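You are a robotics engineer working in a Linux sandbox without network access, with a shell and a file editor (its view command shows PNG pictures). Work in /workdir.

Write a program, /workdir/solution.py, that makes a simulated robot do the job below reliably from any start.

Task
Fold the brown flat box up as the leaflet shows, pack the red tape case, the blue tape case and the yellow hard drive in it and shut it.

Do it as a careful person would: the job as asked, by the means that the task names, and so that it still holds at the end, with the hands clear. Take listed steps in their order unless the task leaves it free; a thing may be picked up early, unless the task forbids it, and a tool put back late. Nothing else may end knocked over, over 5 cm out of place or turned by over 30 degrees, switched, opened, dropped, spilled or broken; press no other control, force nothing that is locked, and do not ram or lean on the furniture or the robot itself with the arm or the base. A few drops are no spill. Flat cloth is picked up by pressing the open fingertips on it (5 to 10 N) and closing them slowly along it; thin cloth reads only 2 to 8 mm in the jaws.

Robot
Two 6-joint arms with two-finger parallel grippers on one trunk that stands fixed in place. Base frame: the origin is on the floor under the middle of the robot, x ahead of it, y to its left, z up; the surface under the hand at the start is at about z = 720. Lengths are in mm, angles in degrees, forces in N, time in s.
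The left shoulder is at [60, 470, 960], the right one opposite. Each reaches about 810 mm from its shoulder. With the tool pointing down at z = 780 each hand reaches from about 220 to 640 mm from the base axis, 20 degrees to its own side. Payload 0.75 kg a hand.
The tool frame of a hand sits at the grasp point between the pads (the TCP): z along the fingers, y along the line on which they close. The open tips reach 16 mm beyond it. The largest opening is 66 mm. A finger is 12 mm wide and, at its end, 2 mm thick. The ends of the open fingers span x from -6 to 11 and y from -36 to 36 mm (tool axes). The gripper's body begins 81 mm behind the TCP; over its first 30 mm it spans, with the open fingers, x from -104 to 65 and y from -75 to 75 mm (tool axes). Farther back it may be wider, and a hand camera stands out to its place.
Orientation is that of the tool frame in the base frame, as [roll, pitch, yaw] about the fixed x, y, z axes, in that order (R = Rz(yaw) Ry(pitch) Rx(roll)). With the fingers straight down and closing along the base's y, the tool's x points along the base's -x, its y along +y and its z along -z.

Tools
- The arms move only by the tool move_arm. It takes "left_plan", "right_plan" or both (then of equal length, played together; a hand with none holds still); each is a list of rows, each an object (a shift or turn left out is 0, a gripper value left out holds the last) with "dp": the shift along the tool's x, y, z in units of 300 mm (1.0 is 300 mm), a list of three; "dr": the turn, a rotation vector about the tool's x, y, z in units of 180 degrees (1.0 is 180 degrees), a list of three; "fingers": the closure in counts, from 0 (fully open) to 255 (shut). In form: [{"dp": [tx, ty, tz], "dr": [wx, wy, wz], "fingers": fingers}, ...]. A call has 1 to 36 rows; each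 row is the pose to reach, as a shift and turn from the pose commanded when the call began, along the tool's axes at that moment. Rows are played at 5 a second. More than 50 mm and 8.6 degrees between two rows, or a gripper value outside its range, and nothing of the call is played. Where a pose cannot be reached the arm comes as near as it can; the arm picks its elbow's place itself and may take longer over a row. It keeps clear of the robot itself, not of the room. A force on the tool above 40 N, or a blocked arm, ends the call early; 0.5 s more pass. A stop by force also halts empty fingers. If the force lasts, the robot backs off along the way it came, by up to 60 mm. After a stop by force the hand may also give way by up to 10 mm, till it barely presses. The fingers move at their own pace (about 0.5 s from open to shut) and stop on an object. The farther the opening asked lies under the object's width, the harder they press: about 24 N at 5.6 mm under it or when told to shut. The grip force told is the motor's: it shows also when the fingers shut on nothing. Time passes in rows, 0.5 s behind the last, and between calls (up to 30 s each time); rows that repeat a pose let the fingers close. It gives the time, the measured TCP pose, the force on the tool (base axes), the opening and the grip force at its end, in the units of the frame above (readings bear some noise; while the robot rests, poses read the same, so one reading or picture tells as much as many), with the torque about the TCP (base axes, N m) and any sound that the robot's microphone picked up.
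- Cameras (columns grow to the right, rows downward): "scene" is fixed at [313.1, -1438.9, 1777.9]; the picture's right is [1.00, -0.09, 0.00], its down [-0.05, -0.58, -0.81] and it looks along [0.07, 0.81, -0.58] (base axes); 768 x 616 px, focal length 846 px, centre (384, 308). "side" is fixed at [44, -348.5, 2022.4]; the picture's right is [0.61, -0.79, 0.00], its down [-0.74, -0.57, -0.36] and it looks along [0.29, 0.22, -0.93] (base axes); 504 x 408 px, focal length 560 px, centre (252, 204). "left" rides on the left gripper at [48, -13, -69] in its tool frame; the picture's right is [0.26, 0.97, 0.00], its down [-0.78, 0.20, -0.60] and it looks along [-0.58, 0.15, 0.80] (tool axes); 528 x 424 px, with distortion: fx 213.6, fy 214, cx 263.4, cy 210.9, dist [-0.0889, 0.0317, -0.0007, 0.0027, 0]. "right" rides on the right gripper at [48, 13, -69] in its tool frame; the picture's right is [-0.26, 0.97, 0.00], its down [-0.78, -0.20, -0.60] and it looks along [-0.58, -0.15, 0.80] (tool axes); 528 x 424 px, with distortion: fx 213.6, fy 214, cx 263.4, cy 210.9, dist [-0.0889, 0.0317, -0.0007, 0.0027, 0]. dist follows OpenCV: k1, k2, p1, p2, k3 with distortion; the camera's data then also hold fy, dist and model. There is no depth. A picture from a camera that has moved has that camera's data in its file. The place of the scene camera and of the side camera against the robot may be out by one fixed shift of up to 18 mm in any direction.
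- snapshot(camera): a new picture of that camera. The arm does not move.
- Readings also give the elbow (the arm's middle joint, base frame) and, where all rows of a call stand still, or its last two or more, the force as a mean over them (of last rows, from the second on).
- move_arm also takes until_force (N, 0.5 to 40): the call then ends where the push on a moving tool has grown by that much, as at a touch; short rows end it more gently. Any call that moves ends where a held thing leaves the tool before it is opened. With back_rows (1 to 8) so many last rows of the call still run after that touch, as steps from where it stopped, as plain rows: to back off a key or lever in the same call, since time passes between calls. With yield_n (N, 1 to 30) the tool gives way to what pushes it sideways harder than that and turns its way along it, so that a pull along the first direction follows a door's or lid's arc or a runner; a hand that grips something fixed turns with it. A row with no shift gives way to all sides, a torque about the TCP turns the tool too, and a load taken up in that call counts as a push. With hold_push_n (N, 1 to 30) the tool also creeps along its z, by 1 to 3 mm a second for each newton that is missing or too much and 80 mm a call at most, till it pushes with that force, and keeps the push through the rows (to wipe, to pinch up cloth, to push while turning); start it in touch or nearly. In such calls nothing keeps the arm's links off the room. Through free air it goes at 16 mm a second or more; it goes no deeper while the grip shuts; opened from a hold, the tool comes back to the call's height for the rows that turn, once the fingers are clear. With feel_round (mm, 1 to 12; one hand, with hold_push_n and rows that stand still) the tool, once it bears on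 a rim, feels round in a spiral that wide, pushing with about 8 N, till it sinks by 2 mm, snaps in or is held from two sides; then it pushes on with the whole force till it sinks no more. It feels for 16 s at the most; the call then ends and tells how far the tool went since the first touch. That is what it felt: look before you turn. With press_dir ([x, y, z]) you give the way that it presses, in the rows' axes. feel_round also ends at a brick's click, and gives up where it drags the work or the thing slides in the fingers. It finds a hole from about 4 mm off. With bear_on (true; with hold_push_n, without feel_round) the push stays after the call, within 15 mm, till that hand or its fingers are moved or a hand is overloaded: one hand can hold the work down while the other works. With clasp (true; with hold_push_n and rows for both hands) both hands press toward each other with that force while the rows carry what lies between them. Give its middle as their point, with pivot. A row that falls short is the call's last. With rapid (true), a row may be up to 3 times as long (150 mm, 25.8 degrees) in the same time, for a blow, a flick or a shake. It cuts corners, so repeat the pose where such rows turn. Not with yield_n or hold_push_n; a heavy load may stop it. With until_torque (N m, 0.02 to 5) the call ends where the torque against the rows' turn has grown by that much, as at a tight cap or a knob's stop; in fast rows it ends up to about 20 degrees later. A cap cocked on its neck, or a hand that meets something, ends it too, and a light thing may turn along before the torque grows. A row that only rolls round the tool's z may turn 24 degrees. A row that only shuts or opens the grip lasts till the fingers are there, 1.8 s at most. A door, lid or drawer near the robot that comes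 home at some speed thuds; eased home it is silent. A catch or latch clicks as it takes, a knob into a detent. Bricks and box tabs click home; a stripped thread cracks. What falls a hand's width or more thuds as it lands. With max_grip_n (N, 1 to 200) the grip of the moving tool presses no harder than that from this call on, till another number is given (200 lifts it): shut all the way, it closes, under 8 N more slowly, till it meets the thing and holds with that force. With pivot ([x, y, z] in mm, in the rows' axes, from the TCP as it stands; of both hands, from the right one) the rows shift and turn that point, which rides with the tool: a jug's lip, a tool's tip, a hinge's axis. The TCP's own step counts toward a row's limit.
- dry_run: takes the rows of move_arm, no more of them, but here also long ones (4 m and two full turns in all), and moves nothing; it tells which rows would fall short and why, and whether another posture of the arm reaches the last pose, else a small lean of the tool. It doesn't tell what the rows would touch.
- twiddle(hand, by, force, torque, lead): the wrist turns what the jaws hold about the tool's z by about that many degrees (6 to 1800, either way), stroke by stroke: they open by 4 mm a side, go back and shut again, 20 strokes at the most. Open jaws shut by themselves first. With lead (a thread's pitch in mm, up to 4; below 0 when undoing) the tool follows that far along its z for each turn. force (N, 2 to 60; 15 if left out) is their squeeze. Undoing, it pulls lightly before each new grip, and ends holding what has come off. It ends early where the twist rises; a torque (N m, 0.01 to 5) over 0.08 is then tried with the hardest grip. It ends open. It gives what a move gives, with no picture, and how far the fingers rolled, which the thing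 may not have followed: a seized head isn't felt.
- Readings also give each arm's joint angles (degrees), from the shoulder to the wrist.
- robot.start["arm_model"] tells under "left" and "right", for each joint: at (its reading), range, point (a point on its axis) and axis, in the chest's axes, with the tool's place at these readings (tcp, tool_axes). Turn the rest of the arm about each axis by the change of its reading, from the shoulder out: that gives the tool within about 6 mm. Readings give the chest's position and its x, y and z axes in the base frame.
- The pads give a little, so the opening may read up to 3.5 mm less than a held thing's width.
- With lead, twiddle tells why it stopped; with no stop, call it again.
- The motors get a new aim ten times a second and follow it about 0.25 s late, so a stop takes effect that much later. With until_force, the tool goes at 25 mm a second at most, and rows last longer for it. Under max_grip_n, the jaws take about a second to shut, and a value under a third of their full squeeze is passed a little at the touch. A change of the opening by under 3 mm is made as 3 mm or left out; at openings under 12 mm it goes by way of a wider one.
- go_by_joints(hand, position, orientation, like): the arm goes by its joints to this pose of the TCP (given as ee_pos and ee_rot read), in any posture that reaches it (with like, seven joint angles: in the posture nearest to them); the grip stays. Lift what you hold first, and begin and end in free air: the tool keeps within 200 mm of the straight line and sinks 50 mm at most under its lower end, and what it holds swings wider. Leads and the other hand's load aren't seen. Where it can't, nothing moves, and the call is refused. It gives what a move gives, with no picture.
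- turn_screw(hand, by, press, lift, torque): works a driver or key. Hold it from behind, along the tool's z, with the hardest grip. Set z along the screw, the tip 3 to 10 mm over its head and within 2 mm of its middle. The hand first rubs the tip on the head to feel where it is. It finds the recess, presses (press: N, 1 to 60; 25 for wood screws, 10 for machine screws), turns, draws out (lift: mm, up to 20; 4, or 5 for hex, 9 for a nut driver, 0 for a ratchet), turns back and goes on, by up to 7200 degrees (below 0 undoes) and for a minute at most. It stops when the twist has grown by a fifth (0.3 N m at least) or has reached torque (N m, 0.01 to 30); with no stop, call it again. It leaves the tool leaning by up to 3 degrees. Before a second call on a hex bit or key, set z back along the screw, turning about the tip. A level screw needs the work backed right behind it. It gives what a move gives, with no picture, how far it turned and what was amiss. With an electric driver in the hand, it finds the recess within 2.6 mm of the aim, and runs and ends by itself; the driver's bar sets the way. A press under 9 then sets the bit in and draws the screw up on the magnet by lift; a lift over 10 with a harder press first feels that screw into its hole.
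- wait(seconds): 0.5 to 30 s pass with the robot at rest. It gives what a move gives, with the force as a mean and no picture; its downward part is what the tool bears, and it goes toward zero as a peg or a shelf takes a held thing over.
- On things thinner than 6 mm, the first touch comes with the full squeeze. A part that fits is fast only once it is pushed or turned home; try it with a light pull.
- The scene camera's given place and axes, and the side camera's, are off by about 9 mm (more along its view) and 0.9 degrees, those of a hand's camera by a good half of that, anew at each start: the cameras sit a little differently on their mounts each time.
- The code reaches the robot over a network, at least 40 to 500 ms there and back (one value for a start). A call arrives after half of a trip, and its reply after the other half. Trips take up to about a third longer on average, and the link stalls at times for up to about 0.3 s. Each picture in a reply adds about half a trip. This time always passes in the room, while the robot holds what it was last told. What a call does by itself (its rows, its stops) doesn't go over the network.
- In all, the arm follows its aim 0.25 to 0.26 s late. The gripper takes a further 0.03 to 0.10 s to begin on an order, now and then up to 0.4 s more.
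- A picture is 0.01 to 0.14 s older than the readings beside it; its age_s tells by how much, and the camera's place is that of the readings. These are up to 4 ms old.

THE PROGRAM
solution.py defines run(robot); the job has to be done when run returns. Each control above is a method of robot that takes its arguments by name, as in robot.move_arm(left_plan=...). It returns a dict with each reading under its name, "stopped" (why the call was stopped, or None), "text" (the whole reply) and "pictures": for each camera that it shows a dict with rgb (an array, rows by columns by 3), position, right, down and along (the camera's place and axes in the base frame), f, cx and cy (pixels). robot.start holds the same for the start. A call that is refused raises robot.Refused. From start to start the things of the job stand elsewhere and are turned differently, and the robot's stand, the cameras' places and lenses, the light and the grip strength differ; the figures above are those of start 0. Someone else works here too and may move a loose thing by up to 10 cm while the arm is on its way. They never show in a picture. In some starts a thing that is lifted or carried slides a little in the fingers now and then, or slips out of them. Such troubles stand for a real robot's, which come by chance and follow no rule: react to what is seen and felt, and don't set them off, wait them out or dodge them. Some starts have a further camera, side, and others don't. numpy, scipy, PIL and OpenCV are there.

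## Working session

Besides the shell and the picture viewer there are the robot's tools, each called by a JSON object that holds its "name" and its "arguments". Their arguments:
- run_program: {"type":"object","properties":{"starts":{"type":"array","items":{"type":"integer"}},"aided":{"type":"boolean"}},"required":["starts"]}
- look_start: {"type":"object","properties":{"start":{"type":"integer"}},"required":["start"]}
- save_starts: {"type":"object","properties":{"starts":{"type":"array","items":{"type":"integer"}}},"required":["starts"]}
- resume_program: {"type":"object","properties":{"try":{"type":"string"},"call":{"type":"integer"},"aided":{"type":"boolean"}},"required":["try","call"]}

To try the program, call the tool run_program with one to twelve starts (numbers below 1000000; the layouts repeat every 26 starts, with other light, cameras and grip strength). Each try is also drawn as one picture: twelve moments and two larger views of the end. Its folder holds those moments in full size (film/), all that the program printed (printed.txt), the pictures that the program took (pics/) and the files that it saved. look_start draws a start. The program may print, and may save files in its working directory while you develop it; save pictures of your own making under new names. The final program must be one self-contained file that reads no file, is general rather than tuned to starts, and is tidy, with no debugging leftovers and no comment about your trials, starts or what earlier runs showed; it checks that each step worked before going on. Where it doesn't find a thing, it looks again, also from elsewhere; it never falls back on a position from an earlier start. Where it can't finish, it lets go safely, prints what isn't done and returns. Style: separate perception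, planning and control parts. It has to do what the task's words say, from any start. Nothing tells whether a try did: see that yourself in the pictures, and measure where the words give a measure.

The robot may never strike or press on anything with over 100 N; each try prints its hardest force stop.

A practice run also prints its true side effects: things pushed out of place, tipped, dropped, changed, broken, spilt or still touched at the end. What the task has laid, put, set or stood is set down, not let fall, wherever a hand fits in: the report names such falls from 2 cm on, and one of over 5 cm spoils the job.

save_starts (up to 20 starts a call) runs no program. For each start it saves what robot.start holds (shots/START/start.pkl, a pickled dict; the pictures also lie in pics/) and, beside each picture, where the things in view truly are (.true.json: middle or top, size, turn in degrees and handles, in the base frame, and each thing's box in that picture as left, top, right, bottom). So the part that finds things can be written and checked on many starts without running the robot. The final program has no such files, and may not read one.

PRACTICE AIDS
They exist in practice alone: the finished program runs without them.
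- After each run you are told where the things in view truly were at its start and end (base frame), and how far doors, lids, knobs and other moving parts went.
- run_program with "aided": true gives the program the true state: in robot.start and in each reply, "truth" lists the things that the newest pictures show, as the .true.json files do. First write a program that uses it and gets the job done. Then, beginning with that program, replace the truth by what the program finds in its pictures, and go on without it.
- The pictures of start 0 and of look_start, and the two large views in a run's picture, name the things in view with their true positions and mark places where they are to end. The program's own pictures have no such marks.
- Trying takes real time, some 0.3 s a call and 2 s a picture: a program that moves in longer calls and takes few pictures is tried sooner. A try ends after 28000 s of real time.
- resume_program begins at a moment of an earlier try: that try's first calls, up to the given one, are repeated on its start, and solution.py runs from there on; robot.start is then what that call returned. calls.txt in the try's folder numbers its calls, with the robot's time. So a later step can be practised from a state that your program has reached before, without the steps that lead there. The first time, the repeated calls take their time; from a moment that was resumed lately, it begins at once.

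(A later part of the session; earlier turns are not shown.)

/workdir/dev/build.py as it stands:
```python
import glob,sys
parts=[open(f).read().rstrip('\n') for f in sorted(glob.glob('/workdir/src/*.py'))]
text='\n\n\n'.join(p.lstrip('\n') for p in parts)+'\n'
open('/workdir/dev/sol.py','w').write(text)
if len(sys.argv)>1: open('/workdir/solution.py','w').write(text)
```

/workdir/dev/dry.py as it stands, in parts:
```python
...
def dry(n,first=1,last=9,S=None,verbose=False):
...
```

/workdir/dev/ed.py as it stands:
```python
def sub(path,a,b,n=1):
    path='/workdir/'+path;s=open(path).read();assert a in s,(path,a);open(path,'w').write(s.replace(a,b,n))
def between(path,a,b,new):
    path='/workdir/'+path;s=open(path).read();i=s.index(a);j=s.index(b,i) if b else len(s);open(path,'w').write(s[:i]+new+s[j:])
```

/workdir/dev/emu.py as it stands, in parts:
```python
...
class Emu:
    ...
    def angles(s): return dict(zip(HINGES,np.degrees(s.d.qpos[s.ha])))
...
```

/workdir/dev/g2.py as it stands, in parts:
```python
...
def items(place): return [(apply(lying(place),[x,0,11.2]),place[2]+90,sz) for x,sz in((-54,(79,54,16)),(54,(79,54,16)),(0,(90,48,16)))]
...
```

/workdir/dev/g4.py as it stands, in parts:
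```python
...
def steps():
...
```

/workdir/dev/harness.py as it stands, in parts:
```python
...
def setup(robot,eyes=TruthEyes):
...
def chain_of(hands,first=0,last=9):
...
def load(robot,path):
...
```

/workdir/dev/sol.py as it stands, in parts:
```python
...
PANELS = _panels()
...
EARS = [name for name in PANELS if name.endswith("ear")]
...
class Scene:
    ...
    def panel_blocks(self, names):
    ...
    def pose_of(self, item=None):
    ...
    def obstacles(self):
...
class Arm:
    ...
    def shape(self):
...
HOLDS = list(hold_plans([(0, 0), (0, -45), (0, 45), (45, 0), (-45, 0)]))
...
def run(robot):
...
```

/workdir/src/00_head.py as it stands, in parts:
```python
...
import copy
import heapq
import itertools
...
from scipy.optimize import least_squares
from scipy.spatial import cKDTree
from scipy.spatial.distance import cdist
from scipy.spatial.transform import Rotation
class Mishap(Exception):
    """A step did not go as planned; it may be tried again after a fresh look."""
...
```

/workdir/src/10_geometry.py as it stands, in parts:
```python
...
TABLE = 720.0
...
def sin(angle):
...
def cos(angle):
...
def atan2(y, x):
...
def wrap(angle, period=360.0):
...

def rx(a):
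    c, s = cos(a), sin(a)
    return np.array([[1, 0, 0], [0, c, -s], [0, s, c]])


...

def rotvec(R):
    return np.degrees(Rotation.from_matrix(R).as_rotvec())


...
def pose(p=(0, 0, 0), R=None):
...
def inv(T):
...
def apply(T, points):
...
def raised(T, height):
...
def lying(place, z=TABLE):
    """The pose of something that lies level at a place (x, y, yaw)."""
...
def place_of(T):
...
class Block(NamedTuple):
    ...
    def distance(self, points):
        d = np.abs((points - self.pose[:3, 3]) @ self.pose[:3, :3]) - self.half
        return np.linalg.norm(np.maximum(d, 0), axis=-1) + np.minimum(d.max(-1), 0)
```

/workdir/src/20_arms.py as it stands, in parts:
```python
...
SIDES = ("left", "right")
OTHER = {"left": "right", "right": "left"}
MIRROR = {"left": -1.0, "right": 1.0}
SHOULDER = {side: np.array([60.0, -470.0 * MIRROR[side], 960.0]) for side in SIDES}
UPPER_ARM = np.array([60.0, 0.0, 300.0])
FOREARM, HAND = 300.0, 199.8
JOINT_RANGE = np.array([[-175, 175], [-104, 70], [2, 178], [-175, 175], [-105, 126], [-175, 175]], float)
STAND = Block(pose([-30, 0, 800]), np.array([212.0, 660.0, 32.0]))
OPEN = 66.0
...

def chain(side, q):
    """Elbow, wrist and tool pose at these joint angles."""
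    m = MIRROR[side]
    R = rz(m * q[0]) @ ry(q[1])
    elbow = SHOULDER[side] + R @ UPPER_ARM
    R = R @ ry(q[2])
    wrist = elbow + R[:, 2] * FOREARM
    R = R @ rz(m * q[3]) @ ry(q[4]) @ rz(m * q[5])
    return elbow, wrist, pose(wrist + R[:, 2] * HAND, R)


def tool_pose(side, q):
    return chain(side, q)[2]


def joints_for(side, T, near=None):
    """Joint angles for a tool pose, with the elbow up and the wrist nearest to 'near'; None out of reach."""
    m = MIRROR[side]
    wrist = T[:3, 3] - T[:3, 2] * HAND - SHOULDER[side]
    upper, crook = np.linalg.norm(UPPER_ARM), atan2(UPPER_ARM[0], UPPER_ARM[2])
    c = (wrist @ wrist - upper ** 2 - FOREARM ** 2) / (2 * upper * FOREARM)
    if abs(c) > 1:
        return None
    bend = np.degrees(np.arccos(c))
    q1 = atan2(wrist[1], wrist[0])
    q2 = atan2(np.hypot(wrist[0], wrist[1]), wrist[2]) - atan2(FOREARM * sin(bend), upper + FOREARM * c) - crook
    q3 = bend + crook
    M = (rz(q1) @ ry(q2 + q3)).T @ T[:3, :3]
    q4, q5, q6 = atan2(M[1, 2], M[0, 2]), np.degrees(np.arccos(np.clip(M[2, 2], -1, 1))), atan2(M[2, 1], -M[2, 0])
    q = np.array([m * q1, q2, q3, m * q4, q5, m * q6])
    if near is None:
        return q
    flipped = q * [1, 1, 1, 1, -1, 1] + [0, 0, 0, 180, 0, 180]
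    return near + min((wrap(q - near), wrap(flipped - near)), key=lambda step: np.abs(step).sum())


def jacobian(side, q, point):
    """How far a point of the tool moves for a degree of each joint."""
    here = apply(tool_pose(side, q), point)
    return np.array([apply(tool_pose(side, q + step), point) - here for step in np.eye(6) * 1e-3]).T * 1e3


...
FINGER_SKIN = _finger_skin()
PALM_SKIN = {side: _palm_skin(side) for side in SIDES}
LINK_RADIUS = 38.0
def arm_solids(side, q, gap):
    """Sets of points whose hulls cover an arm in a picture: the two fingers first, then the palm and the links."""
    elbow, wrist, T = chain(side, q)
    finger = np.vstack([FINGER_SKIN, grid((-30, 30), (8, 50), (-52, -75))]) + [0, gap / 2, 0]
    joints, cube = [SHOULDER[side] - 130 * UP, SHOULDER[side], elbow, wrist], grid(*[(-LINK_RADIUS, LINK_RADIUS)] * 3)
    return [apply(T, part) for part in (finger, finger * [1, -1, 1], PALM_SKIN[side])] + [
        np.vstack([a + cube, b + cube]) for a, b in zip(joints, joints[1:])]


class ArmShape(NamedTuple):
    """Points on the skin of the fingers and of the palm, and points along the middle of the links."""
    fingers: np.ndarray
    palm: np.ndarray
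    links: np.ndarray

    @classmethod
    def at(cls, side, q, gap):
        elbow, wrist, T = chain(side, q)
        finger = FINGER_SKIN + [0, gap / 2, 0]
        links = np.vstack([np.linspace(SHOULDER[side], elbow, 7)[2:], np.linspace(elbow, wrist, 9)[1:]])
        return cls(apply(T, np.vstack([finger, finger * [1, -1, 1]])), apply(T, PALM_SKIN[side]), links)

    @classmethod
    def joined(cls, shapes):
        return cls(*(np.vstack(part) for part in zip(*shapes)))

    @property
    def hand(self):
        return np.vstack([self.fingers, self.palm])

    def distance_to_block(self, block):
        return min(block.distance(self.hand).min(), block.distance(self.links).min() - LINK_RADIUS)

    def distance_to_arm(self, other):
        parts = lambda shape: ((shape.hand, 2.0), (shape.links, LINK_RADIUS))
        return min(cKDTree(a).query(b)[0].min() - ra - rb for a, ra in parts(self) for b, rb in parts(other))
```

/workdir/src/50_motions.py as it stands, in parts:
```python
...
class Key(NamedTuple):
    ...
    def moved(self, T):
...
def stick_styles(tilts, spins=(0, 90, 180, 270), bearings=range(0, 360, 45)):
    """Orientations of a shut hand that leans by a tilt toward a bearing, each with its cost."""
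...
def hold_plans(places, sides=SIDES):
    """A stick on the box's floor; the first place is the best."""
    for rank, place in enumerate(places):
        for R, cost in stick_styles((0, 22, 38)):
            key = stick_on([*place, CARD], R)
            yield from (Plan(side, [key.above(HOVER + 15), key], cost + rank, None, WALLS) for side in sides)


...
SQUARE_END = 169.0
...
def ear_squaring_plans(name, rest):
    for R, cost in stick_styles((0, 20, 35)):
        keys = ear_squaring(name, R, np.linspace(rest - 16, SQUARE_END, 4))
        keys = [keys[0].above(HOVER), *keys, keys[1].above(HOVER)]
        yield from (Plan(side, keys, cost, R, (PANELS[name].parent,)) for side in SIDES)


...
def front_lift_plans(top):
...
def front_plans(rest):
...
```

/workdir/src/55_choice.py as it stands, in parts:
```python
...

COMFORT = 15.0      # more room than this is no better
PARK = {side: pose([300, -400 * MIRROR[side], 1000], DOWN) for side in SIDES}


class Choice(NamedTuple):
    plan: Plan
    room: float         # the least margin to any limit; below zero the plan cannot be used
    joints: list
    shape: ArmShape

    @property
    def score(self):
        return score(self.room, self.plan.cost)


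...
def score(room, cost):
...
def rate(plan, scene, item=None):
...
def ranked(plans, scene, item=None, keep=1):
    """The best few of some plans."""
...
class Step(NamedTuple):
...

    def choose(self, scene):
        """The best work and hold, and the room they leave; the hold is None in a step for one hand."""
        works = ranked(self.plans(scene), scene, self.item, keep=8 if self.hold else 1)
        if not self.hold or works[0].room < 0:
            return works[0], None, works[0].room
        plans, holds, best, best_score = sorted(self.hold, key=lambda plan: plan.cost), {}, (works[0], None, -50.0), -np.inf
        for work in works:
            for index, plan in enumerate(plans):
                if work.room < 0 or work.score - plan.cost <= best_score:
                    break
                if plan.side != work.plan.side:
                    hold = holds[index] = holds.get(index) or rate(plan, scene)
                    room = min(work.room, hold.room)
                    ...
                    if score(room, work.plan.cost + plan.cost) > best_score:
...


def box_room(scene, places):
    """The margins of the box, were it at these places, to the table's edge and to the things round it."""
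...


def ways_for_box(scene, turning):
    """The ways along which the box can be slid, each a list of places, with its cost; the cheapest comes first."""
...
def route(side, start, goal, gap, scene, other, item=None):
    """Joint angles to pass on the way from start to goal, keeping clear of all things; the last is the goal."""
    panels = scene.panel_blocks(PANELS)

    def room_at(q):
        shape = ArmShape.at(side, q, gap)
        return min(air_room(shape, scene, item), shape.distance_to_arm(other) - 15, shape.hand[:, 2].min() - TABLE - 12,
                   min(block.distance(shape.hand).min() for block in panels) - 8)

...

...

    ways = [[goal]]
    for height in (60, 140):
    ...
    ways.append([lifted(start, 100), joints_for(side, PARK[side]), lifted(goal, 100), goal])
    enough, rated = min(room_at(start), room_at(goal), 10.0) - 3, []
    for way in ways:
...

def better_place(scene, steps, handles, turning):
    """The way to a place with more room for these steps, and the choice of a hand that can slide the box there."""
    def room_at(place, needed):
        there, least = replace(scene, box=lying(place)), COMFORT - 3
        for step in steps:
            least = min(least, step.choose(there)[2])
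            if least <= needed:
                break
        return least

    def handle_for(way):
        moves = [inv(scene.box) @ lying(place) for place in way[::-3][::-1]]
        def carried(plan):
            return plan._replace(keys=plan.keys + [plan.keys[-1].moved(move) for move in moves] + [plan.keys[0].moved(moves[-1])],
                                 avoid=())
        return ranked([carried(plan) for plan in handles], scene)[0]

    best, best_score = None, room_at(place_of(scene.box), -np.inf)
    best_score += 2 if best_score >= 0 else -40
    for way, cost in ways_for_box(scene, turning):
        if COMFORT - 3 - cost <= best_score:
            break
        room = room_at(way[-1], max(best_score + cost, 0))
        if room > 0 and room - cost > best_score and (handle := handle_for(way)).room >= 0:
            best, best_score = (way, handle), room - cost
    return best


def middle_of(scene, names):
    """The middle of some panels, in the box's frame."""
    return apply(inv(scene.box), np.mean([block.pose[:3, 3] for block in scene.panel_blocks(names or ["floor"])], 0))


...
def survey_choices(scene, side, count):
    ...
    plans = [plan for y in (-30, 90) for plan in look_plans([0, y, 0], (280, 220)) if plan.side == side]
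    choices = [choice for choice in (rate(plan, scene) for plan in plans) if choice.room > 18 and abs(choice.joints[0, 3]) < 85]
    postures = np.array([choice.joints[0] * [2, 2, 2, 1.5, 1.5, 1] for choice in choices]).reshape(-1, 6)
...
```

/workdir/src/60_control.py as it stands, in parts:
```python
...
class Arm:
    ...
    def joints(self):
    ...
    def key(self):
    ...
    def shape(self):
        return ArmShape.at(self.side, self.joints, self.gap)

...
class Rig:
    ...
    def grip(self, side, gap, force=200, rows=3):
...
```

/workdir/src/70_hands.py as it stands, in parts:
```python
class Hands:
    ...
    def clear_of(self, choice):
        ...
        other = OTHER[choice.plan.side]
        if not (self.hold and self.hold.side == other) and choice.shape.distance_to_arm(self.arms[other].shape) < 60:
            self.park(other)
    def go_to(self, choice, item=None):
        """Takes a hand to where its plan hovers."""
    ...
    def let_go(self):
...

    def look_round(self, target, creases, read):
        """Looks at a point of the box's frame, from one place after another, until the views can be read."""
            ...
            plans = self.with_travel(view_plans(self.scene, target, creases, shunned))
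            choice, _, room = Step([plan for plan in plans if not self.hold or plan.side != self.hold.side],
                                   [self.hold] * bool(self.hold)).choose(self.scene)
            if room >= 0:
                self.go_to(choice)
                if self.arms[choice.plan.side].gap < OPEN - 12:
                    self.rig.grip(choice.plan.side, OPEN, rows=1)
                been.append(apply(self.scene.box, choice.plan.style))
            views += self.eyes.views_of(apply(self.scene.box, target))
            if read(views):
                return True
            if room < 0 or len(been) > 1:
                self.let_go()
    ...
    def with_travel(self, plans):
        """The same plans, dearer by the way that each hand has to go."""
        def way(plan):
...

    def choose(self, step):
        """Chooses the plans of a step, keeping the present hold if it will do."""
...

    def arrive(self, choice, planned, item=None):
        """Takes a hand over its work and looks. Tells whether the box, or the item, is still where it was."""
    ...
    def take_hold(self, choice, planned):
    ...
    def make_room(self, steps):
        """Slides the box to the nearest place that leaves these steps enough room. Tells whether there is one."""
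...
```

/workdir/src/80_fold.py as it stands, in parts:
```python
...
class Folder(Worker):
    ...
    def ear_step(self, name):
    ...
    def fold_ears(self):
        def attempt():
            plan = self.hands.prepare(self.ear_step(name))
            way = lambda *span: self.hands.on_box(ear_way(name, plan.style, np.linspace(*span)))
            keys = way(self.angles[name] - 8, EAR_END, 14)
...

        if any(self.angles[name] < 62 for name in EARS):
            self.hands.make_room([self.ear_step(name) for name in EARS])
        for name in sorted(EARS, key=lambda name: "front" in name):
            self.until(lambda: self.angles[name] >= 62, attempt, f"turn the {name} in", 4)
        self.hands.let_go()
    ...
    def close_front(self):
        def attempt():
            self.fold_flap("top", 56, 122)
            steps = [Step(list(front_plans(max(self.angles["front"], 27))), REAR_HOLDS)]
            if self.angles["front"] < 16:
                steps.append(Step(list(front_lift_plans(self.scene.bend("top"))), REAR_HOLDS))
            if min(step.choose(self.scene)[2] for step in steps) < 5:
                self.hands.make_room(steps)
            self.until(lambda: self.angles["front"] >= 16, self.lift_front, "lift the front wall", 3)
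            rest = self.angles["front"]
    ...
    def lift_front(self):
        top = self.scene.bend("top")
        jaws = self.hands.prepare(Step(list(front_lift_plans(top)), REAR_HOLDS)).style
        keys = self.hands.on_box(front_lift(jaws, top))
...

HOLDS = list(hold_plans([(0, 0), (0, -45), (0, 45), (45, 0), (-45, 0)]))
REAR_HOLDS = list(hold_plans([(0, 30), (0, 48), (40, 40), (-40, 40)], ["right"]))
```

```bash
cd /workdir/dev; export OMP_NUM_THREADS=1 OPENBLAS_NUM_THREADS=1; cat > /tmp/e1.py <<'E'
from ed import *
between('src/55_choice.py','    def choose(self, scene):','def box_room','''    def choose(self, scene, needed=-0.01):
        """The best work and hold that leave more than the needed room, and that room; below zero if there are none.

        The hold is None in a step for one hand.
        """
        works = ranked(self.plans(scene), scene, self.item, keep=8 if self.hold else 1)
        if not self.hold:
            return works[0], None, works[0].room
        plans, holds, best, best_score = sorted(self.hold, key=lambda plan: plan.cost), {}, (works[0], None, -50.0), -np.inf
        for work in (work for work in works if work.room > needed):
            distance_from = work.shape.distance_finder()
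            for index, plan in enumerate(plans):
                cost = work.plan.cost + plan.cost
                if work.score - plan.cost <= best_score:
                    break
                if plan.side != work.plan.side:
                    hold = holds[index] = holds.get(index) or rate(plan, scene)
                    room = min(work.room, hold.room)
                    if room > needed and score(room, cost) > best_score:
                        room = min(room, distance_from(hold.shape) - 18)
                    if room > needed and score(room, cost) > best_score:
                        best, best_score = (work, hold, room), score(room, cost)
        return best


''')
between('src/20_arms.py','    def distance_to_arm(self, other):',None,'''    def distance_finder(self):
        """A function that gives this arm's distance to another, if that is under 60 mm."""
        parts = lambda shape: ((shape.hand, 2.0), (shape.links, LINK_RADIUS))
        trees = [(cKDTree(points), radius) for points, radius in parts(self)]
        return lambda other: min(tree.query(points, distance_upper_bound=60 + a + b)[0].min() - a - b
                                 for tree, a in trees for points, b in parts(other))
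''')
sub('src/55_choice.py','panels = scene.panel_blocks(PANELS)\n','panels, from_other = scene.panel_blocks(PANELS), other.distance_finder()\n')
sub('src/55_choice.py','shape.distance_to_arm(other) - 15','from_other(shape) - 15')
sub('src/70_hands.py','choice.shape.distance_to_arm(self.arms[other].shape) < 60','choice.shape.distance_finder()(self.arms[other].shape) < 60')
sub('src/55_choice.py','least = min(least, step.choose(there)[2])','least = min(least, step.choose(there, max(needed, -0.01))[2])')
sub('src/55_choice.py','''        if COMFORT - 3 - cost <= best_score:
            break
        room = room_at(way[-1], max(best_score + cost, 0))
        if room > 0 and room - cost > best_score and (handle := handle_for(way)).room >= 0:
            best, best_score = (way, handle), room - cost
''','''        if COMFORT - 3 - cost <= best_score or cost > farthest:
            break
        room = room_at(way[-1], max(best_score + cost, 0))
        if room > 0 and room - cost > best_score and (handle := handle_for(way)).room >= 0:
            best, best_score, farthest = (way, handle), room - cost, min(farthest, cost + 2.5)
''')
sub('src/55_choice.py','''    best_score += 2 if best_score >= 0 else -40
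''','''    best_score, farthest = (best_score + 2, 4.0) if best_score >= 0 else (-40.0, np.inf)
''')
E
PYTHONPATH=.:$PYTHONPATH python3 /tmp/e1.py; python3 build.py; cat > t.py <<'E'
from dry import *
import cProfile,pstats
n=int(sys.argv[1]);cProfile.run('print(dry(n,verbose=True))','/tmp/prof');pstats.Stats('/tmp/prof').sort_stats('cumtime').print_stats(28)
E
timeout 500 python3 -u t.py 17 2>&1 | tail -60 | cut -c1-170 | sed 's#/workdir/dev/##'
```

```text
 up:  slide r [388. -77. 182.] by [15. 15.  0.]  slide r [403. -62. 182.] by [  0.   0. -16.]
 in:
 wall:  slide r [392. -60. 166.] by [-30.  30.  -8.]  slide l [368. -14. 158.] by [ 0. 15. -8.]  slide l [368.   1. 150.] by [45.  0. 16.]
 flaps:  slide l [413.   1. 166.] by [15.  0.  8.]
 ears:
```

```bash
cd /workdir/dev; export OMP_NUM_THREADS=1 OPENBLAS_NUM_THREADS=1; cat > /tmp/e1.py <<'E'
from ed import *
between('src/10_geometry.py','def rx(a):','def rotvec','''def _turn(angle, i, j):
    R = np.zeros((*np.shape(angle), 3, 3))
    R[..., i, i] = R[..., j, j] = cos(angle)
    R[..., j, i] = sin(angle)
    R[..., i, j], R[..., 3 - i - j, 3 - i - j] = -R[..., j, i], 1
    return R


def rx(angle):
    return _turn(angle, 1, 2)


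def ry(angle):
    return _turn(angle, 2, 0)


def rz(angle):
    return _turn(angle, 0, 1)


''')
between('src/20_arms.py','def chain(side, q):','def jacobian','''def chain(side, q):
    """Elbow, wrist and the tool's orientation at these joint angles, or at several sets of them."""
    q, m = np.moveaxis(q, -1, 0), MIRROR[side]
    R = rz(m * q[0]) @ ry(q[1])
    elbow = SHOULDER[side] + R @ UPPER_ARM
    R = R @ ry(q[2])
    return elbow, elbow + R[..., 2] * FOREARM, R @ rz(m * q[3]) @ ry(q[4]) @ rz(m * q[5])


def tool_pose(side, q):
    _, wrist, R = chain(side, q)
    return pose(wrist + R[:, 2] * HAND, R)


def solve_joints(side, T):
    """Joint angles for one tool pose or many, with the elbow up; NaN for those out of reach."""
    m = MIRROR[side]
    x, y, z = np.moveaxis(T[..., :3, 3] - T[..., :3, 2] * HAND - SHOULDER[side], -1, 0)
    upper, crook = np.linalg.norm(UPPER_ARM), atan2(UPPER_ARM[0], UPPER_ARM[2])
    c = (x * x + y * y + z * z - upper ** 2 - FOREARM ** 2) / (2 * upper * FOREARM)
    bend = np.degrees(np.arccos(np.where(np.abs(c) <= 1, c, np.nan)))
    q1, q3 = atan2(y, x), bend + crook
    q2 = atan2(np.hypot(x, y), z) - atan2(FOREARM * sin(bend), upper + FOREARM * c) - crook
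    M = np.moveaxis(ry(-q2 - q3) @ rz(-q1) @ T[..., :3, :3], (-2, -1), (0, 1))
    q4, q5, q6 = atan2(M[1, 2], M[0, 2]), atan2(np.hypot(M[0, 2], M[1, 2]), M[2, 2]), atan2(M[2, 1], -M[2, 0])
    return np.stack([m * q1, q2, q3, m * q4, q5, m * q6], -1)


def flipped(q):
    """The other posture of the wrist that gives the same tool pose."""
    return wrap(q * [1, 1, 1, 1, -1, 1] + [0, 0, 0, 180, 0, 180])


def joints_for(side, T, near=None):
    """Joint angles for a tool pose, with the wrist nearest to 'near'; None out of reach."""
    q = solve_joints(side, T)
    if np.isnan(q).any():
        return None
    return q if near is None else near + min((wrap(q - near), wrap(flipped(q) - near)), key=lambda step: np.abs(step).sum())


''')
sub('src/20_arms.py','''    elbow, wrist, T = chain(side, q)
    finger = np.vstack([FINGER_SKIN, grid''','''    (elbow, wrist, _), T = chain(side, q), tool_pose(side, q)
    finger = np.vstack([FINGER_SKIN, grid''')
between('src/20_arms.py','class ArmShape(NamedTuple):',None,'''def hand_skin(side, poses, gaps):
    """Points on the fingers and points on the palm of a hand, at all of some tool poses."""
    finger = FINGER_SKIN + np.multiply.outer(gaps, [[0, 0.5, 0]])
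    return [(part @ poses[:, :3, :3].transpose(0, 2, 1) + poses[:, None, :3, 3]).reshape(-1, 3)
            for part in (np.hstack([finger, finger * [1, -1, 1]]), PALM_SKIN[side])]


def link_points(side, way):
    """Points along the middle of the upper arm and the forearm, at all of some sets of joint angles."""
    elbow, wrist, _ = chain(side, way)
    return np.vstack([np.linspace(SHOULDER[side], elbow, 7)[2:], np.linspace(elbow, wrist, 9)[1:]]).reshape(-1, 3)


def least_distance(points, others):
    """Between two sets of points, as far as it is under 100 mm."""
    near = lambda a, b: a[((a > b.min(0, initial=np.inf) - 100) & (a < b.max(0, initial=-np.inf) + 100)).all(1)]
    points = near(points, others)
    return cdist(points, near(others, points)).min(initial=100.0)


class ArmShape(NamedTuple):
    """Points on the skin of the fingers and of the palm, and points along the middle of the links."""
    fingers: np.ndarray
    palm: np.ndarray
    links: np.ndarray

    @classmethod
    def at(cls, side, way, gap):
        poses = np.array([tool_pose(side, q) for q in way])
        return cls(*hand_skin(side, poses, np.full(len(way), gap)), link_points(side, np.array(way)))

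    @property
    def hand(self):
        return np.vstack([self.fingers, self.palm])

    def distance_to_block(self, block):
        return min(block.distance(self.hand).min(), block.distance(self.links).min() - LINK_RADIUS)

    def links_distance(self, other):
        """The least distance between two arms, but for that between their hands."""
        return min(least_distance(self.links, other.hand), least_distance(other.links, self.hand),
                   least_distance(self.links, other.links) - LINK_RADIUS + 2) - LINK_RADIUS - 2

    def distance_to_arm(self, other):
        return min(self.links_distance(other), least_distance(self.hand, other.hand) - 4)
''')
sub('src/00_head.py','from scipy.spatial import cKDTree\n','')
sub('src/00_head.py','import heapq','import functools\nimport heapq')
sub('src/60_control.py','ArmShape.at(self.side, self.joints, self.gap)','ArmShape.at(self.side, [self.joints], self.gap)')
between('src/55_choice.py','class Choice(NamedTuple):','def box_room','''def joint_ways(side, poses):
    """The joint angles along each of some rows of tool poses. The wrist keeps its posture along a row."""
    ways = solve_joints(side, poses)
    ways = np.where(np.abs(ways[:, :1, 3:4]) > 100, flipped(ways), ways)
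    return ways[:, :1] + np.cumsum(wrap(np.diff(ways, axis=1, prepend=ways[:, :1])), 1)


def joint_room(ways):
    """For each way, the margin to the joints' ends, to a stretched elbow and to a straight wrist."""
    ends = np.minimum(ways - JOINT_RANGE[:, 0], JOINT_RANGE[:, 1] - ways).min((1, 2))
    swing = np.abs(np.diff(ways[..., 3], axis=1)).max(1, initial=0)
    rooms = np.min([2 * (ends - 4.5), ways[..., 2].min(1) - 30, np.abs(ways[..., 4]).min(1) - 11, 95 - swing], 0)
    return np.nan_to_num(rooms, nan=-50.0)


def air_room(shape, scene, item=None):
    """The margin of an arm to the robot's stand and to the things beside the box, but for an item that it takes."""
    room = shape.distance_to_block(STAND) - 15
    for name, block in scene.obstacles().items():
        if name != item:
            part = shape._replace(fingers=shape.palm) if item and name == "clutter" else shape
            room = min(room, part.distance_to_block(block) - 6)
    return room


class Choice(NamedTuple):
    """A plan with the box in a certain place."""
    plan: Plan
    room: float         # the least margin to any limit
    joints: np.ndarray
    shape: ArmShape

    @property
    def score(self):
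        return min(self.room, COMFORT) - self.plan.cost


class Options:
    """Plans to choose from. What does not depend on the box's place is worked out once."""

    def __init__(self, plans, scene):
        self.plans, self.panels = list(plans), replace(scene, box=np.eye(4)).panel_blocks
        longest = max(len(plan.keys) for plan in self.plans)
        self.poses = np.array([[key.pose for key in (plan.keys + plan.keys[-1:] * longest)[:longest]] for plan in self.plans])
        self.sides, self.costs = (np.array(column) for column in zip(*((plan.side, plan.cost) for plan in self.plans)))
        self.skin = functools.cache(self.skin)

    def skin(self, index):
        """The fingers and the palm along a plan, in the box's frame, and their margin to the table and the panels."""
        plan = self.plans[index]
        fingers, palm = hand_skin(plan.side, self.poses[index, :len(plan.keys)], [key.gap for key in plan.keys])
        gaps = [block.distance(np.vstack([fingers, palm])).min() for block in self.panels(plan.avoid)]
        return fingers, palm, min(4 * (palm[:, 2].min() - 3.5), 3 * (min(gaps, default=99) - 6))

    def ranked(self, scene, needed=0.0, item=None):
        """The choices that leave at least the needed room, the best first."""
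        ways = np.zeros((*self.poses.shape[:2], 6))
        for side in set(self.sides):
            ways[self.sides == side] = joint_ways(side, scene.box @ self.poses[self.sides == side])
        rooms = joint_room(ways)
        queue = sorted((self.costs[index] - min(rooms[index], COMFORT), index, None) for index in np.flatnonzero(rooms >= needed))
        while queue:
            _, index, choice = heapq.heappop(queue)
            if choice:
                yield choice
            elif self.skin(index)[2] >= needed:
                (fingers, palm, room), plan = self.skin(index), self.plans[index]
                way = ways[index, :len(plan.keys)]
                shape = ArmShape(apply(scene.box, fingers), apply(scene.box, palm), link_points(plan.side, way))
                choice = Choice(plan, min(room, rooms[index], air_room(shape, scene, item)), way, shape)
                if choice.room >= needed:
                    heapq.heappush(queue, (-choice.score, index, choice))


class Step(NamedTuple):
    """The plans for the working hand and, if one is needed, for the hand that holds the box meanwhile.

    For taking an item, 'work' is a function that makes the plans from the scene.
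    """
    work: object
    hold: list = ()
    item: str = None

    def plans(self, scene):
        return self.work(scene) if callable(self.work) else self.work


class Pick(NamedTuple):
    work: Choice
    hold: Choice        # None in a step for one hand
    room: float


class Chooser:
    """Picks the plans for a step, wherever the box may be put."""

    def __init__(self, step, scene):
        self.step, self.works, self.hand_gaps = step, Options(step.plans(scene), scene), {}
        self.holds = {side: Options(plans, scene) for side in SIDES if (plans := [plan for plan in step.hold if plan.side == side])}

    def pick(self, scene, needed=0.0):
        """The best work and hold that leave at least the needed room; None if there are none."""
        works = Options(self.step.plans(scene), scene) if callable(self.step.work) else self.works
        holds, best, best_score = {side: options.ranked(scene, needed) for side, options in self.holds.items()}, None, -np.inf
        for work in itertools.islice(works.ranked(scene, needed, self.step.item), 10):
            other = OTHER[work.plan.side]
            if not holds:
                return Pick(work, None, work.room)
            if work.score <= best_score:
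                break
            holds[other], these = itertools.tee(holds.get(other, ()))
            for hold in these:
                if hold.score - work.plan.cost <= best_score:
                    break
                cost, room = work.plan.cost + hold.plan.cost, min(work.room, hold.room, COMFORT, self.hand_gap(work, hold) - 22)
                if room >= max(needed, best_score + cost):
                    room = min(room, work.shape.links_distance(hold.shape) - 18)
                if room >= needed and room - cost > best_score:
                    best, best_score = Pick(work, hold, room), room - cost
        return best

    def hand_gap(self, work, hold):
        pair = id(work.plan), id(hold.plan)
        if pair not in self.hand_gaps:
            self.hand_gaps[pair] = least_distance(work.shape.hand, hold.shape.hand)
        return self.hand_gaps[pair]


''')
between('src/55_choice.py','    panels, from_other =','    ways = [[goal]]','''    panels = scene.panel_blocks(PANELS)

    def room_at(way):
        shape = ArmShape.at(side, way, gap)
        return min(air_room(shape, scene, item), shape.distance_to_arm(other) - 15, shape.hand[:, 2].min() - TABLE - 12,
                   min(block.distance(shape.hand).min() for block in panels) - 8)

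    def room_along(way):
        legs = [np.linspace(a, b, int(np.abs((b - a) / [3, 3, 3, 8, 8, 12]).max()) + 3)[1:-1]
                for a, b in zip([start] + way, way)]
        return room_at([*np.vstack(legs), *way[:-1]])

    def lifted(q, height):
        over = joints_for(side, raised(tool_pose(side, q), height), q)
        return q - [0, height / 8, 0, 0, 0, 0] if over is None or joint_room(over[None, None]) < -5 else over

''')
sub('src/55_choice.py','min(room_at(start), room_at(goal), 10.0)','min(room_at([start, goal]), 10.0)')
between('src/55_choice.py','def better_place','def middle_of','''def better_place(scene, steps, handles, turning):
    """The way to a place with more room for these steps, and the choice of a hand that can slide the box there."""
    choosers, held = [Chooser(step, scene) for step in steps], [choice.plan for choice in Options(handles, scene).ranked(scene)]

    def room_at(place, needed):
        there, least = replace(scene, box=lying(place)), AMPLE
        for chooser in choosers:
            if not (pick := chooser.pick(there, needed)):
                return None
            least = min(least, pick.room)
        return least

    def handle_for(way):
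        moves = [inv(scene.box) @ lying(place) for place in way[::-3][::-1]]
        def carried(plan):
            keys = plan.keys + [plan.keys[-1].moved(move) for move in moves] + [plan.keys[0].moved(moves[-1])]
            return plan._replace(keys=keys, avoid=())
        return next(Options(map(carried, held[:40]), scene).ranked(scene), None)

    here = room_at(place_of(scene.box), 0.0)
    best, (best_score, farthest) = None, (-np.inf, np.inf) if here is None else (here + 2, 4.0)
    for way, cost in ways_for_box(scene, turning) if held else ():
        if AMPLE - cost <= best_score or cost > farthest:
            break
        room = room_at(way[-1], max(best_score + cost, 0.5))
        if room is not None and (handle := handle_for(way)):
            best, best_score, farthest = (way, handle), room - cost, min(farthest, cost + 2.5)
    return best


''')
sub('src/55_choice.py','COMFORT = 15.0      # more room than this is no better\n','COMFORT = 15.0      # more room than this is no better\nAMPLE = 12.0        # and for more than this the box is not moved any farther\n')
sub('src/55_choice.py','''[choice for choice in (rate(plan, scene) for plan in plans) if choice.room > 18 and abs(choice.joints[0, 3]) < 85]''','''[choice for choice in Options(plans, scene).ranked(scene, 18) if abs(choice.joints[0, 3]) < 85]''')
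f='src/70_hands.py'
sub(f,'choice.shape.distance_finder()(self.arms[other].shape) < 60','choice.shape.distance_to_arm(self.arms[other].shape) < 55')
sub(f,'''            choice, _, room = Step([plan for plan in plans if not self.hold or plan.side != self.hold.side],
                                   [self.hold] * bool(self.hold)).choose(self.scene)
            if room >= 0:
                self.go_to(choice)
                if self.arms[choice.plan.side].gap < OPEN - 12:
                    self.rig.grip(choice.plan.side, OPEN, rows=1)
                been.append(apply(self.scene.box, choice.plan.style))
''','''            choice = next(filter(self.spares_hold, Options(plans, self.scene).ranked(self.scene)), None)
            if choice:
                self.go_to(choice)
                if self.arms[choice.plan.side].gap < OPEN - 12:
                    self.rig.grip(choice.plan.side, OPEN, rows=1)
                been.append(apply(self.scene.box, choice.plan.style))
''')
sub(f,'if room < 0 or len(been) > 1:','if not choice or len(been) > 1:')
sub(f,'''    def look_round(self''','''    def spares_hold(self, choice):
        return not self.hold or (choice.plan.side != self.hold.side and choice.shape.distance_to_arm(self.arms[self.hold.side].shape) > 25)

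    def look_round(self''')
between(f,'    def choose(self, step):','    def arrive','''    def pick(self, step):
        """Picks the plans of a step, keeping the present hold if it will do. None if there are none."""
        step = step._replace(work=self.with_travel(step.plans(self.scene)))
        keeping = any(plan is self.hold for plan in step.hold)
        return keeping and Chooser(step._replace(hold=[self.hold]), self.scene).pick(self.scene, 3) or Chooser(step, self.scene).pick(self.scene)

    def prepare(self, step, *later):
        """Makes room for a step, and if it can for later ones too; sets the holding hand and brings the working
        one over its work. Gives that hand's plan."""
        moves = 0
        for _ in range(7):
            pick = self.pick(step)
            if (not pick or pick.room < 2 and not moves) and (later and self.make_room([step, *later]) or self.make_room([step])):
                moves += 1
                continue
            if not pick:
                raise Mishap("no hand can get at the work")
            planned = self.scene.pose_of(step.item)
            if not (pick.hold and pick.hold.plan is self.hold):
                self.let_go()
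                if pick.hold and not self.take_hold(pick.hold, planned):
                    continue
            if self.arrive(pick.work, planned, step.item):
                return pick.work.plan
            self.let_go()
        raise Mishap("things do not stay where they are seen")

''')
f='src/80_fold.py'
sub(f,'''            steps = [Step(list(front_plans(max(self.angles["front"], 27))), REAR_HOLDS)]
            if self.angles["front"] < 16:
                steps.append(Step(list(front_lift_plans(self.scene.bend("top"))), REAR_HOLDS))
            if min(step.choose(self.scene)[2] for step in steps) < 5:
                self.hands.make_room(steps)
''','')
sub(f,'jaws = self.hands.prepare(Step(list(front_lift_plans(top)), REAR_HOLDS)).style','jaws = self.hands.prepare(Step(list(front_lift_plans(top)), REAR_HOLDS), Step(list(front_plans(28)), REAR_HOLDS)).style')
sub(f,'''            plan = self.hands.prepare(self.ear_step(name))
''','''            plan = self.hands.prepare(*(self.ear_step(ear) for ear in ears[ears.index(name):]))
''')
sub(f,'''        if any(self.angles[name] < 62 for name in EARS):
            self.hands.make_room([self.ear_step(name) for name in EARS])
        for name in sorted(EARS, key=lambda name: "front" in name):
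''','''        ears = sorted(EARS, key=lambda name: "front" in name)
        for name in ears:
''')
E
PYTHONPATH=.:$PYTHONPATH python3 /tmp/e1.py; python3 build.py; timeout 300 python3 -u t.py 17 2>&1 | tail -60 | cut -c1-170 | sed 's#/workdir/dev/##'
```

```text
 up:  slide r [388. -77. 182.] by [15. 15.  0.]  slide l [388. -63. 182.] by [-30.  15.  -8.]
 in:  slide r [358. -48. 174.] by [0. 0. 8.]
 wall:  slide r [358. -48. 182.] by [  0.  30. -16.]
 flaps:  slide r [363.   1. 166.] by [30.  0. 16.]
 ears:square the right back ear: no hand can get at the work
square the right back ear: no hand can get at the work
square the right back ear: no hand can get at the work
STOP could not square the right back ear
17 FAIL sim 620 cpu 252
Sun Dec 27 04:34:27 2026    /tmp/prof

         182414850 function calls (182412929 primitive calls) in 251.205 seconds

   Ordered by: cumulative time
   List reduced from 503 to 28 due to restriction <28>

   ncalls  tottime  percall  cumtime  percall filename:lineno(function)
        1    0.000    0.000  251.845  251.845 {built-in method builtins.exec}
        1    0.000    0.000  251.845  251.845 <string>:1(<module>)
        1    0.000    0.000  251.845  251.845 dry.py:66(dry)
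    13/11    0.000    0.000  251.828   22.893 sol.py:2103(until)
       24    0.001    0.000  246.465   10.269 sol.py:2030(prepare)
        8    0.003    0.000  240.949   30.119 sol.py:2071(make_room)
        8    0.032    0.004  240.292   30.037 sol.py:1644(better_place)
     4997    1.975    0.000  235.039    0.047 sol.py:1550(pick)
     4961    0.722    0.000  231.055    0.047 sol.py:1648(room_at)
        1    0.000    0.000  222.524  222.524 sol.py:2297(square_back_ears)
        3    0.000    0.000  222.390   74.130 sol.py:2298(attempt)
   379468    4.742    0.000  212.259    0.001 sol.py:1504(ranked)
   397286    1.555    0.000  143.413    0.000 sol.py:1465(air_room)
  1986430    3.607    0.000  131.392    0.000 sol.py:312(distance_to_block)
  3210332   37.381    0.000   96.200    0.000 sol.py:167(distance)
 11828347   53.536    0.000   53.536    0.000 {method 'reduce' of 'numpy.ufunc' objects}
   397930    1.596    0.000   44.325    0.000 sol.py:284(link_points)
  3375629    1.419    0.000   32.905    0.000 {method 'max' of 'numpy.ndarray' objects}
   421544    6.937    0.000   28.454    0.000 sol.py:189(chain)
   794580   13.861    0.000   20.094    0.000 sol.py:415(distance)
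        1    0.000    0.000   19.929   19.929 sol.py:2230(fold_ears)
        4    0.000    0.000   19.918    4.979 sol.py:2231(attempt)
    61011    0.103    0.000   19.042    0.000 sol.py:290(least_distance)
  1338055    1.506    0.000   18.448    0.000 sol.py:1571(hand_gap)
  2639142    9.780    0.000   17.552    0.000 sol.py:62(_turn)
```

```bash
cd /workdir/dev; export OMP_NUM_THREADS=1 OPENBLAS_NUM_THREADS=1; cat > /tmp/e1.py <<'E'
from ed import *
between('src/10_geometry.py','        d = np.abs((points - self.pose',None,'''        x, y, z = np.moveaxis(np.abs((points - self.pose[:3, 3]) @ self.pose[:3, :3]) - self.half, -1, 0)
        outside = np.sqrt(np.maximum(x, 0) ** 2 + np.maximum(y, 0) ** 2 + np.maximum(z, 0) ** 2)
        return outside + np.minimum(np.maximum(np.maximum(x, y), z), 0)
''')
between('src/20_arms.py','    def distance_to_block(self, block):','    def links_distance','')
between('src/55_choice.py','    room = shape.distance_to_block(STAND) - 15','class Choice','''    points, fingers = np.vstack(shape), len(shape.fingers)
    radii = LINK_RADIUS * (np.arange(len(points)) >= fingers + len(shape.palm))
    rooms = [(block.distance(points) - radii)[fingers if item and name == "clutter" else 0:].min() - 6
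             for name, block in scene.obstacles().items() if name != item]
    return min([(STAND.distance(points) - radii).min() - 15, *rooms])


''')
sub('src/20_arms.py','''    return np.vstack([np.linspace(SHOULDER[side], elbow, 7)[2:], np.linspace(elbow, wrist, 9)[1:]]).reshape(-1, 3)''','''    spaced = lambda a, b, shares: (a + np.multiply.outer(shares, b - a)).reshape(-1, 3)
    return np.vstack([spaced(SHOULDER[side], elbow, np.arange(2, 7) / 6), spaced(elbow, wrist, np.arange(1, 9) / 8)])''')
sub('src/50_motions.py','np.linspace(rest - 16, SQUARE_END, 4)','np.linspace(rest - 16, SQUARE_END - 10, 4)')
E
PYTHONPATH=.:$PYTHONPATH python3 /tmp/e1.py; python3 build.py; cat > t.py <<'E'
from dry import *
S=pickle.load(open('/tmp/stop17.pkl','rb'));print(place_of(S.box),{k:round(v) for k,v in S.angles.items()})
for end in (157,164,169,179):
    sol.SQUARE_END=end+10;name='right back ear'
    O=Options(ear_squaring_plans(name,S.angles[name]),S);print(end,sorted([round(O.skin(i)[2]) for i in range(len(O.plans))])[::-1][:60:4],[round(c.room) for c in O.ranked(S)][:9])
    p=Chooser(Step(O.plans,HOLDS),S).pick(S);print(p and p.room)
E
python3 t.py
```

```text
[ 365.3   -6.3 -178. ] {'front': 90, 'top': 85, 'inner': 95, 'back': 0, 'lid': 0, 'tuck': 54, 'right side': 94, 'right front ear': 78, 'right back ear': 78, 'right wing': 94, 'left side': 94, 'left front ear': 78, 'left back ear': 78, 'left wing': 94}
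157 [29, 27, 26, 25, 24, 20, 19, 19, 17, 16, 15, 14, 14, 13, 11] [17, 15, 16, 13, 24, 28, 20, 29, 16]
5.515042858763696
164 [17, 16, 13, 13, 12, 11, 10, 8, 7, 4, 4, 4, 3, 2, 1] [13, 13, 12, 12, 12, 13, 13, 11, 10]
None
169 [5, 3, 2, 2, 1, 0, -1, -1, -2, -3, -3, -4, -4, -5, -6] [5, 2, 2, 2, 2, 1, 3, 1, 2]
None
179 [-19, -19, -19, -20, -20, -20, -20, -20, -21, -21, -21, -21, -21, -21, -21] []
None
```

```bash
cd /workdir/dev; export OMP_NUM_THREADS=1 OPENBLAS_NUM_THREADS=1; cat > /tmp/e1.py <<'E'
from ed import *
sub('src/50_motions.py','''    for rank, place in enumerate(places):
        for R, cost in stick_styles((0, 22, 38)):''','''    for place in places:
        rank = np.linalg.norm(np.subtract(place, places[0])) / 25
        for R, cost in stick_styles((0, 22, 38)):''')
sub('src/80_fold.py','[(0, 0), (0, -45), (0, 45), (45, 0), (-45, 0)]','[(0, 0), (0, -40), (0, 45), (45, 0), (-45, 0), (50, -35), (-50, -35)]')
sub('src/50_motions.py','SQUARE_END - 10, 4)','SQUARE_END - 12, 4)')
E
PYTHONPATH=.:$PYTHONPATH python3 /tmp/e1.py; python3 build.py; sed -i 's/end+10/end+12/' t.py; python3 t.py | tail -6; timeout 560 python3 dry.py 17 0 1 2 3 5
```

```text
164 [17, 16, 13, 13, 12, 11, 10, 8, 7, 4, 4, 4, 3, 2, 1] [13, 13, 12, 12, 12, 13, 13, 11, 10]
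None
169 [5, 3, 2, 2, 1, 0, -1, -1, -2, -3, -3, -4, -4, -5, -6] [5, 2, 2, 2, 2, 1, 3, 1, 2]
None
179 [-19, -19, -19, -20, -20, -20, -20, -20, -21, -21, -21, -21, -21, -21, -21] []
None
17 ok sim 913 cpu 29 up:  slide r [388. -77. 182.] by [15. 15.  0.]  slide l [388. -63. 182.] by [-30.  15.  -8.]| in:  slide r [358. -48. 174.] by [0. 0. 8.]| wall:  slide r [358. -48. 182.] by [  0.  30. -16.]| flaps:  slide r [363.   1. 166.] by [30.  0. 16.]| box:turn 132.94442417461644
 0 ok sim 932 cpu 38 in:  slide r [ 417. -184.  179.] by [-30.  30.  16.]| wall:  slide r [ 389. -163.  195.] by [-45.  60. -24.]| flaps:  slide r [ 344. -103.  171.] by [15.  0. 24.]| ears:  slide r [ 330. -109.  195.] by [45.  0. -8.]| box:  slide r [ 375. -109.  187.] by [-30.  15.   8.]| box:turn 140.05967071248884
 1 ok sim 913 cpu 37 wall:  slide r [397. -93. 174.] by [ 0.  0. 24.]  slide r [ 400. -104.  198.] by [-30.  30. -16.]| flaps:  slide r [370. -74. 182.] by [0. 0. 8.]| ears:  slide r [342. -79. 190.] by [30. 15.  0.]| box:turn 136.82485100743142
 2 ok sim 896 cpu 37 up:  slide r [ 493. -211.  188.] by [-75.   0.   0.]| in:  slide r [ 403. -213.  188.] by [-30.  60.   0.]| wall:  slide r [ 374. -163.  188.] by [-15.  60. -16.]| flaps:  slide r [ 359. -103.  172.] by [15.  0. 16.]| box:  slide r [ 346. -107.  188.] by [-15.  45.   8.]| box:turn 138.69288398142425
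 3 ok sim 890 cpu 29 in:  slide r [380. -82. 165.] by [15. 15.  0.]| wall:  slide r [395. -67. 165.] by [-30.  30. -16.]| flaps:  slide l [372. -26. 149.] by [30.  0. 32.]| box:turn 134.54493372304614
 5 ok sim 925 cpu 49 in:  slide r [ 463. -226.  154.] by [-60.  60.  24.]  slide r [ 403. -166.  178.] by [-45. -15.  24.]| wall:  slide r [ 360. -188.  202.] by [-15.  75. -32.]| flaps:  slide r [ 345. -113.  170.] by [15.  0. 24.]| box:  slide r [ 332. -118.  194.] by [15.  0.  0.]| box:turn 141.41636091664333
```

```bash
cd /workdir/dev; export OMP_NUM_THREADS=1 OPENBLAS_NUM_THREADS=1; cat > ../solution.py <<'E'
import sys; sys.path.insert(0,'/workdir/dev')
from harness import *
@guard
def run(robot):
    chain_of(setup(robot),0,2)
E
(timeout 1500 python3 dry.py 4 6 7 8 9 10 11 12 13 14 15 16 18 19 20 21 22 23 24 25 > /tmp/dry.txt 2>&1 &)
```

```text
(no output)
```

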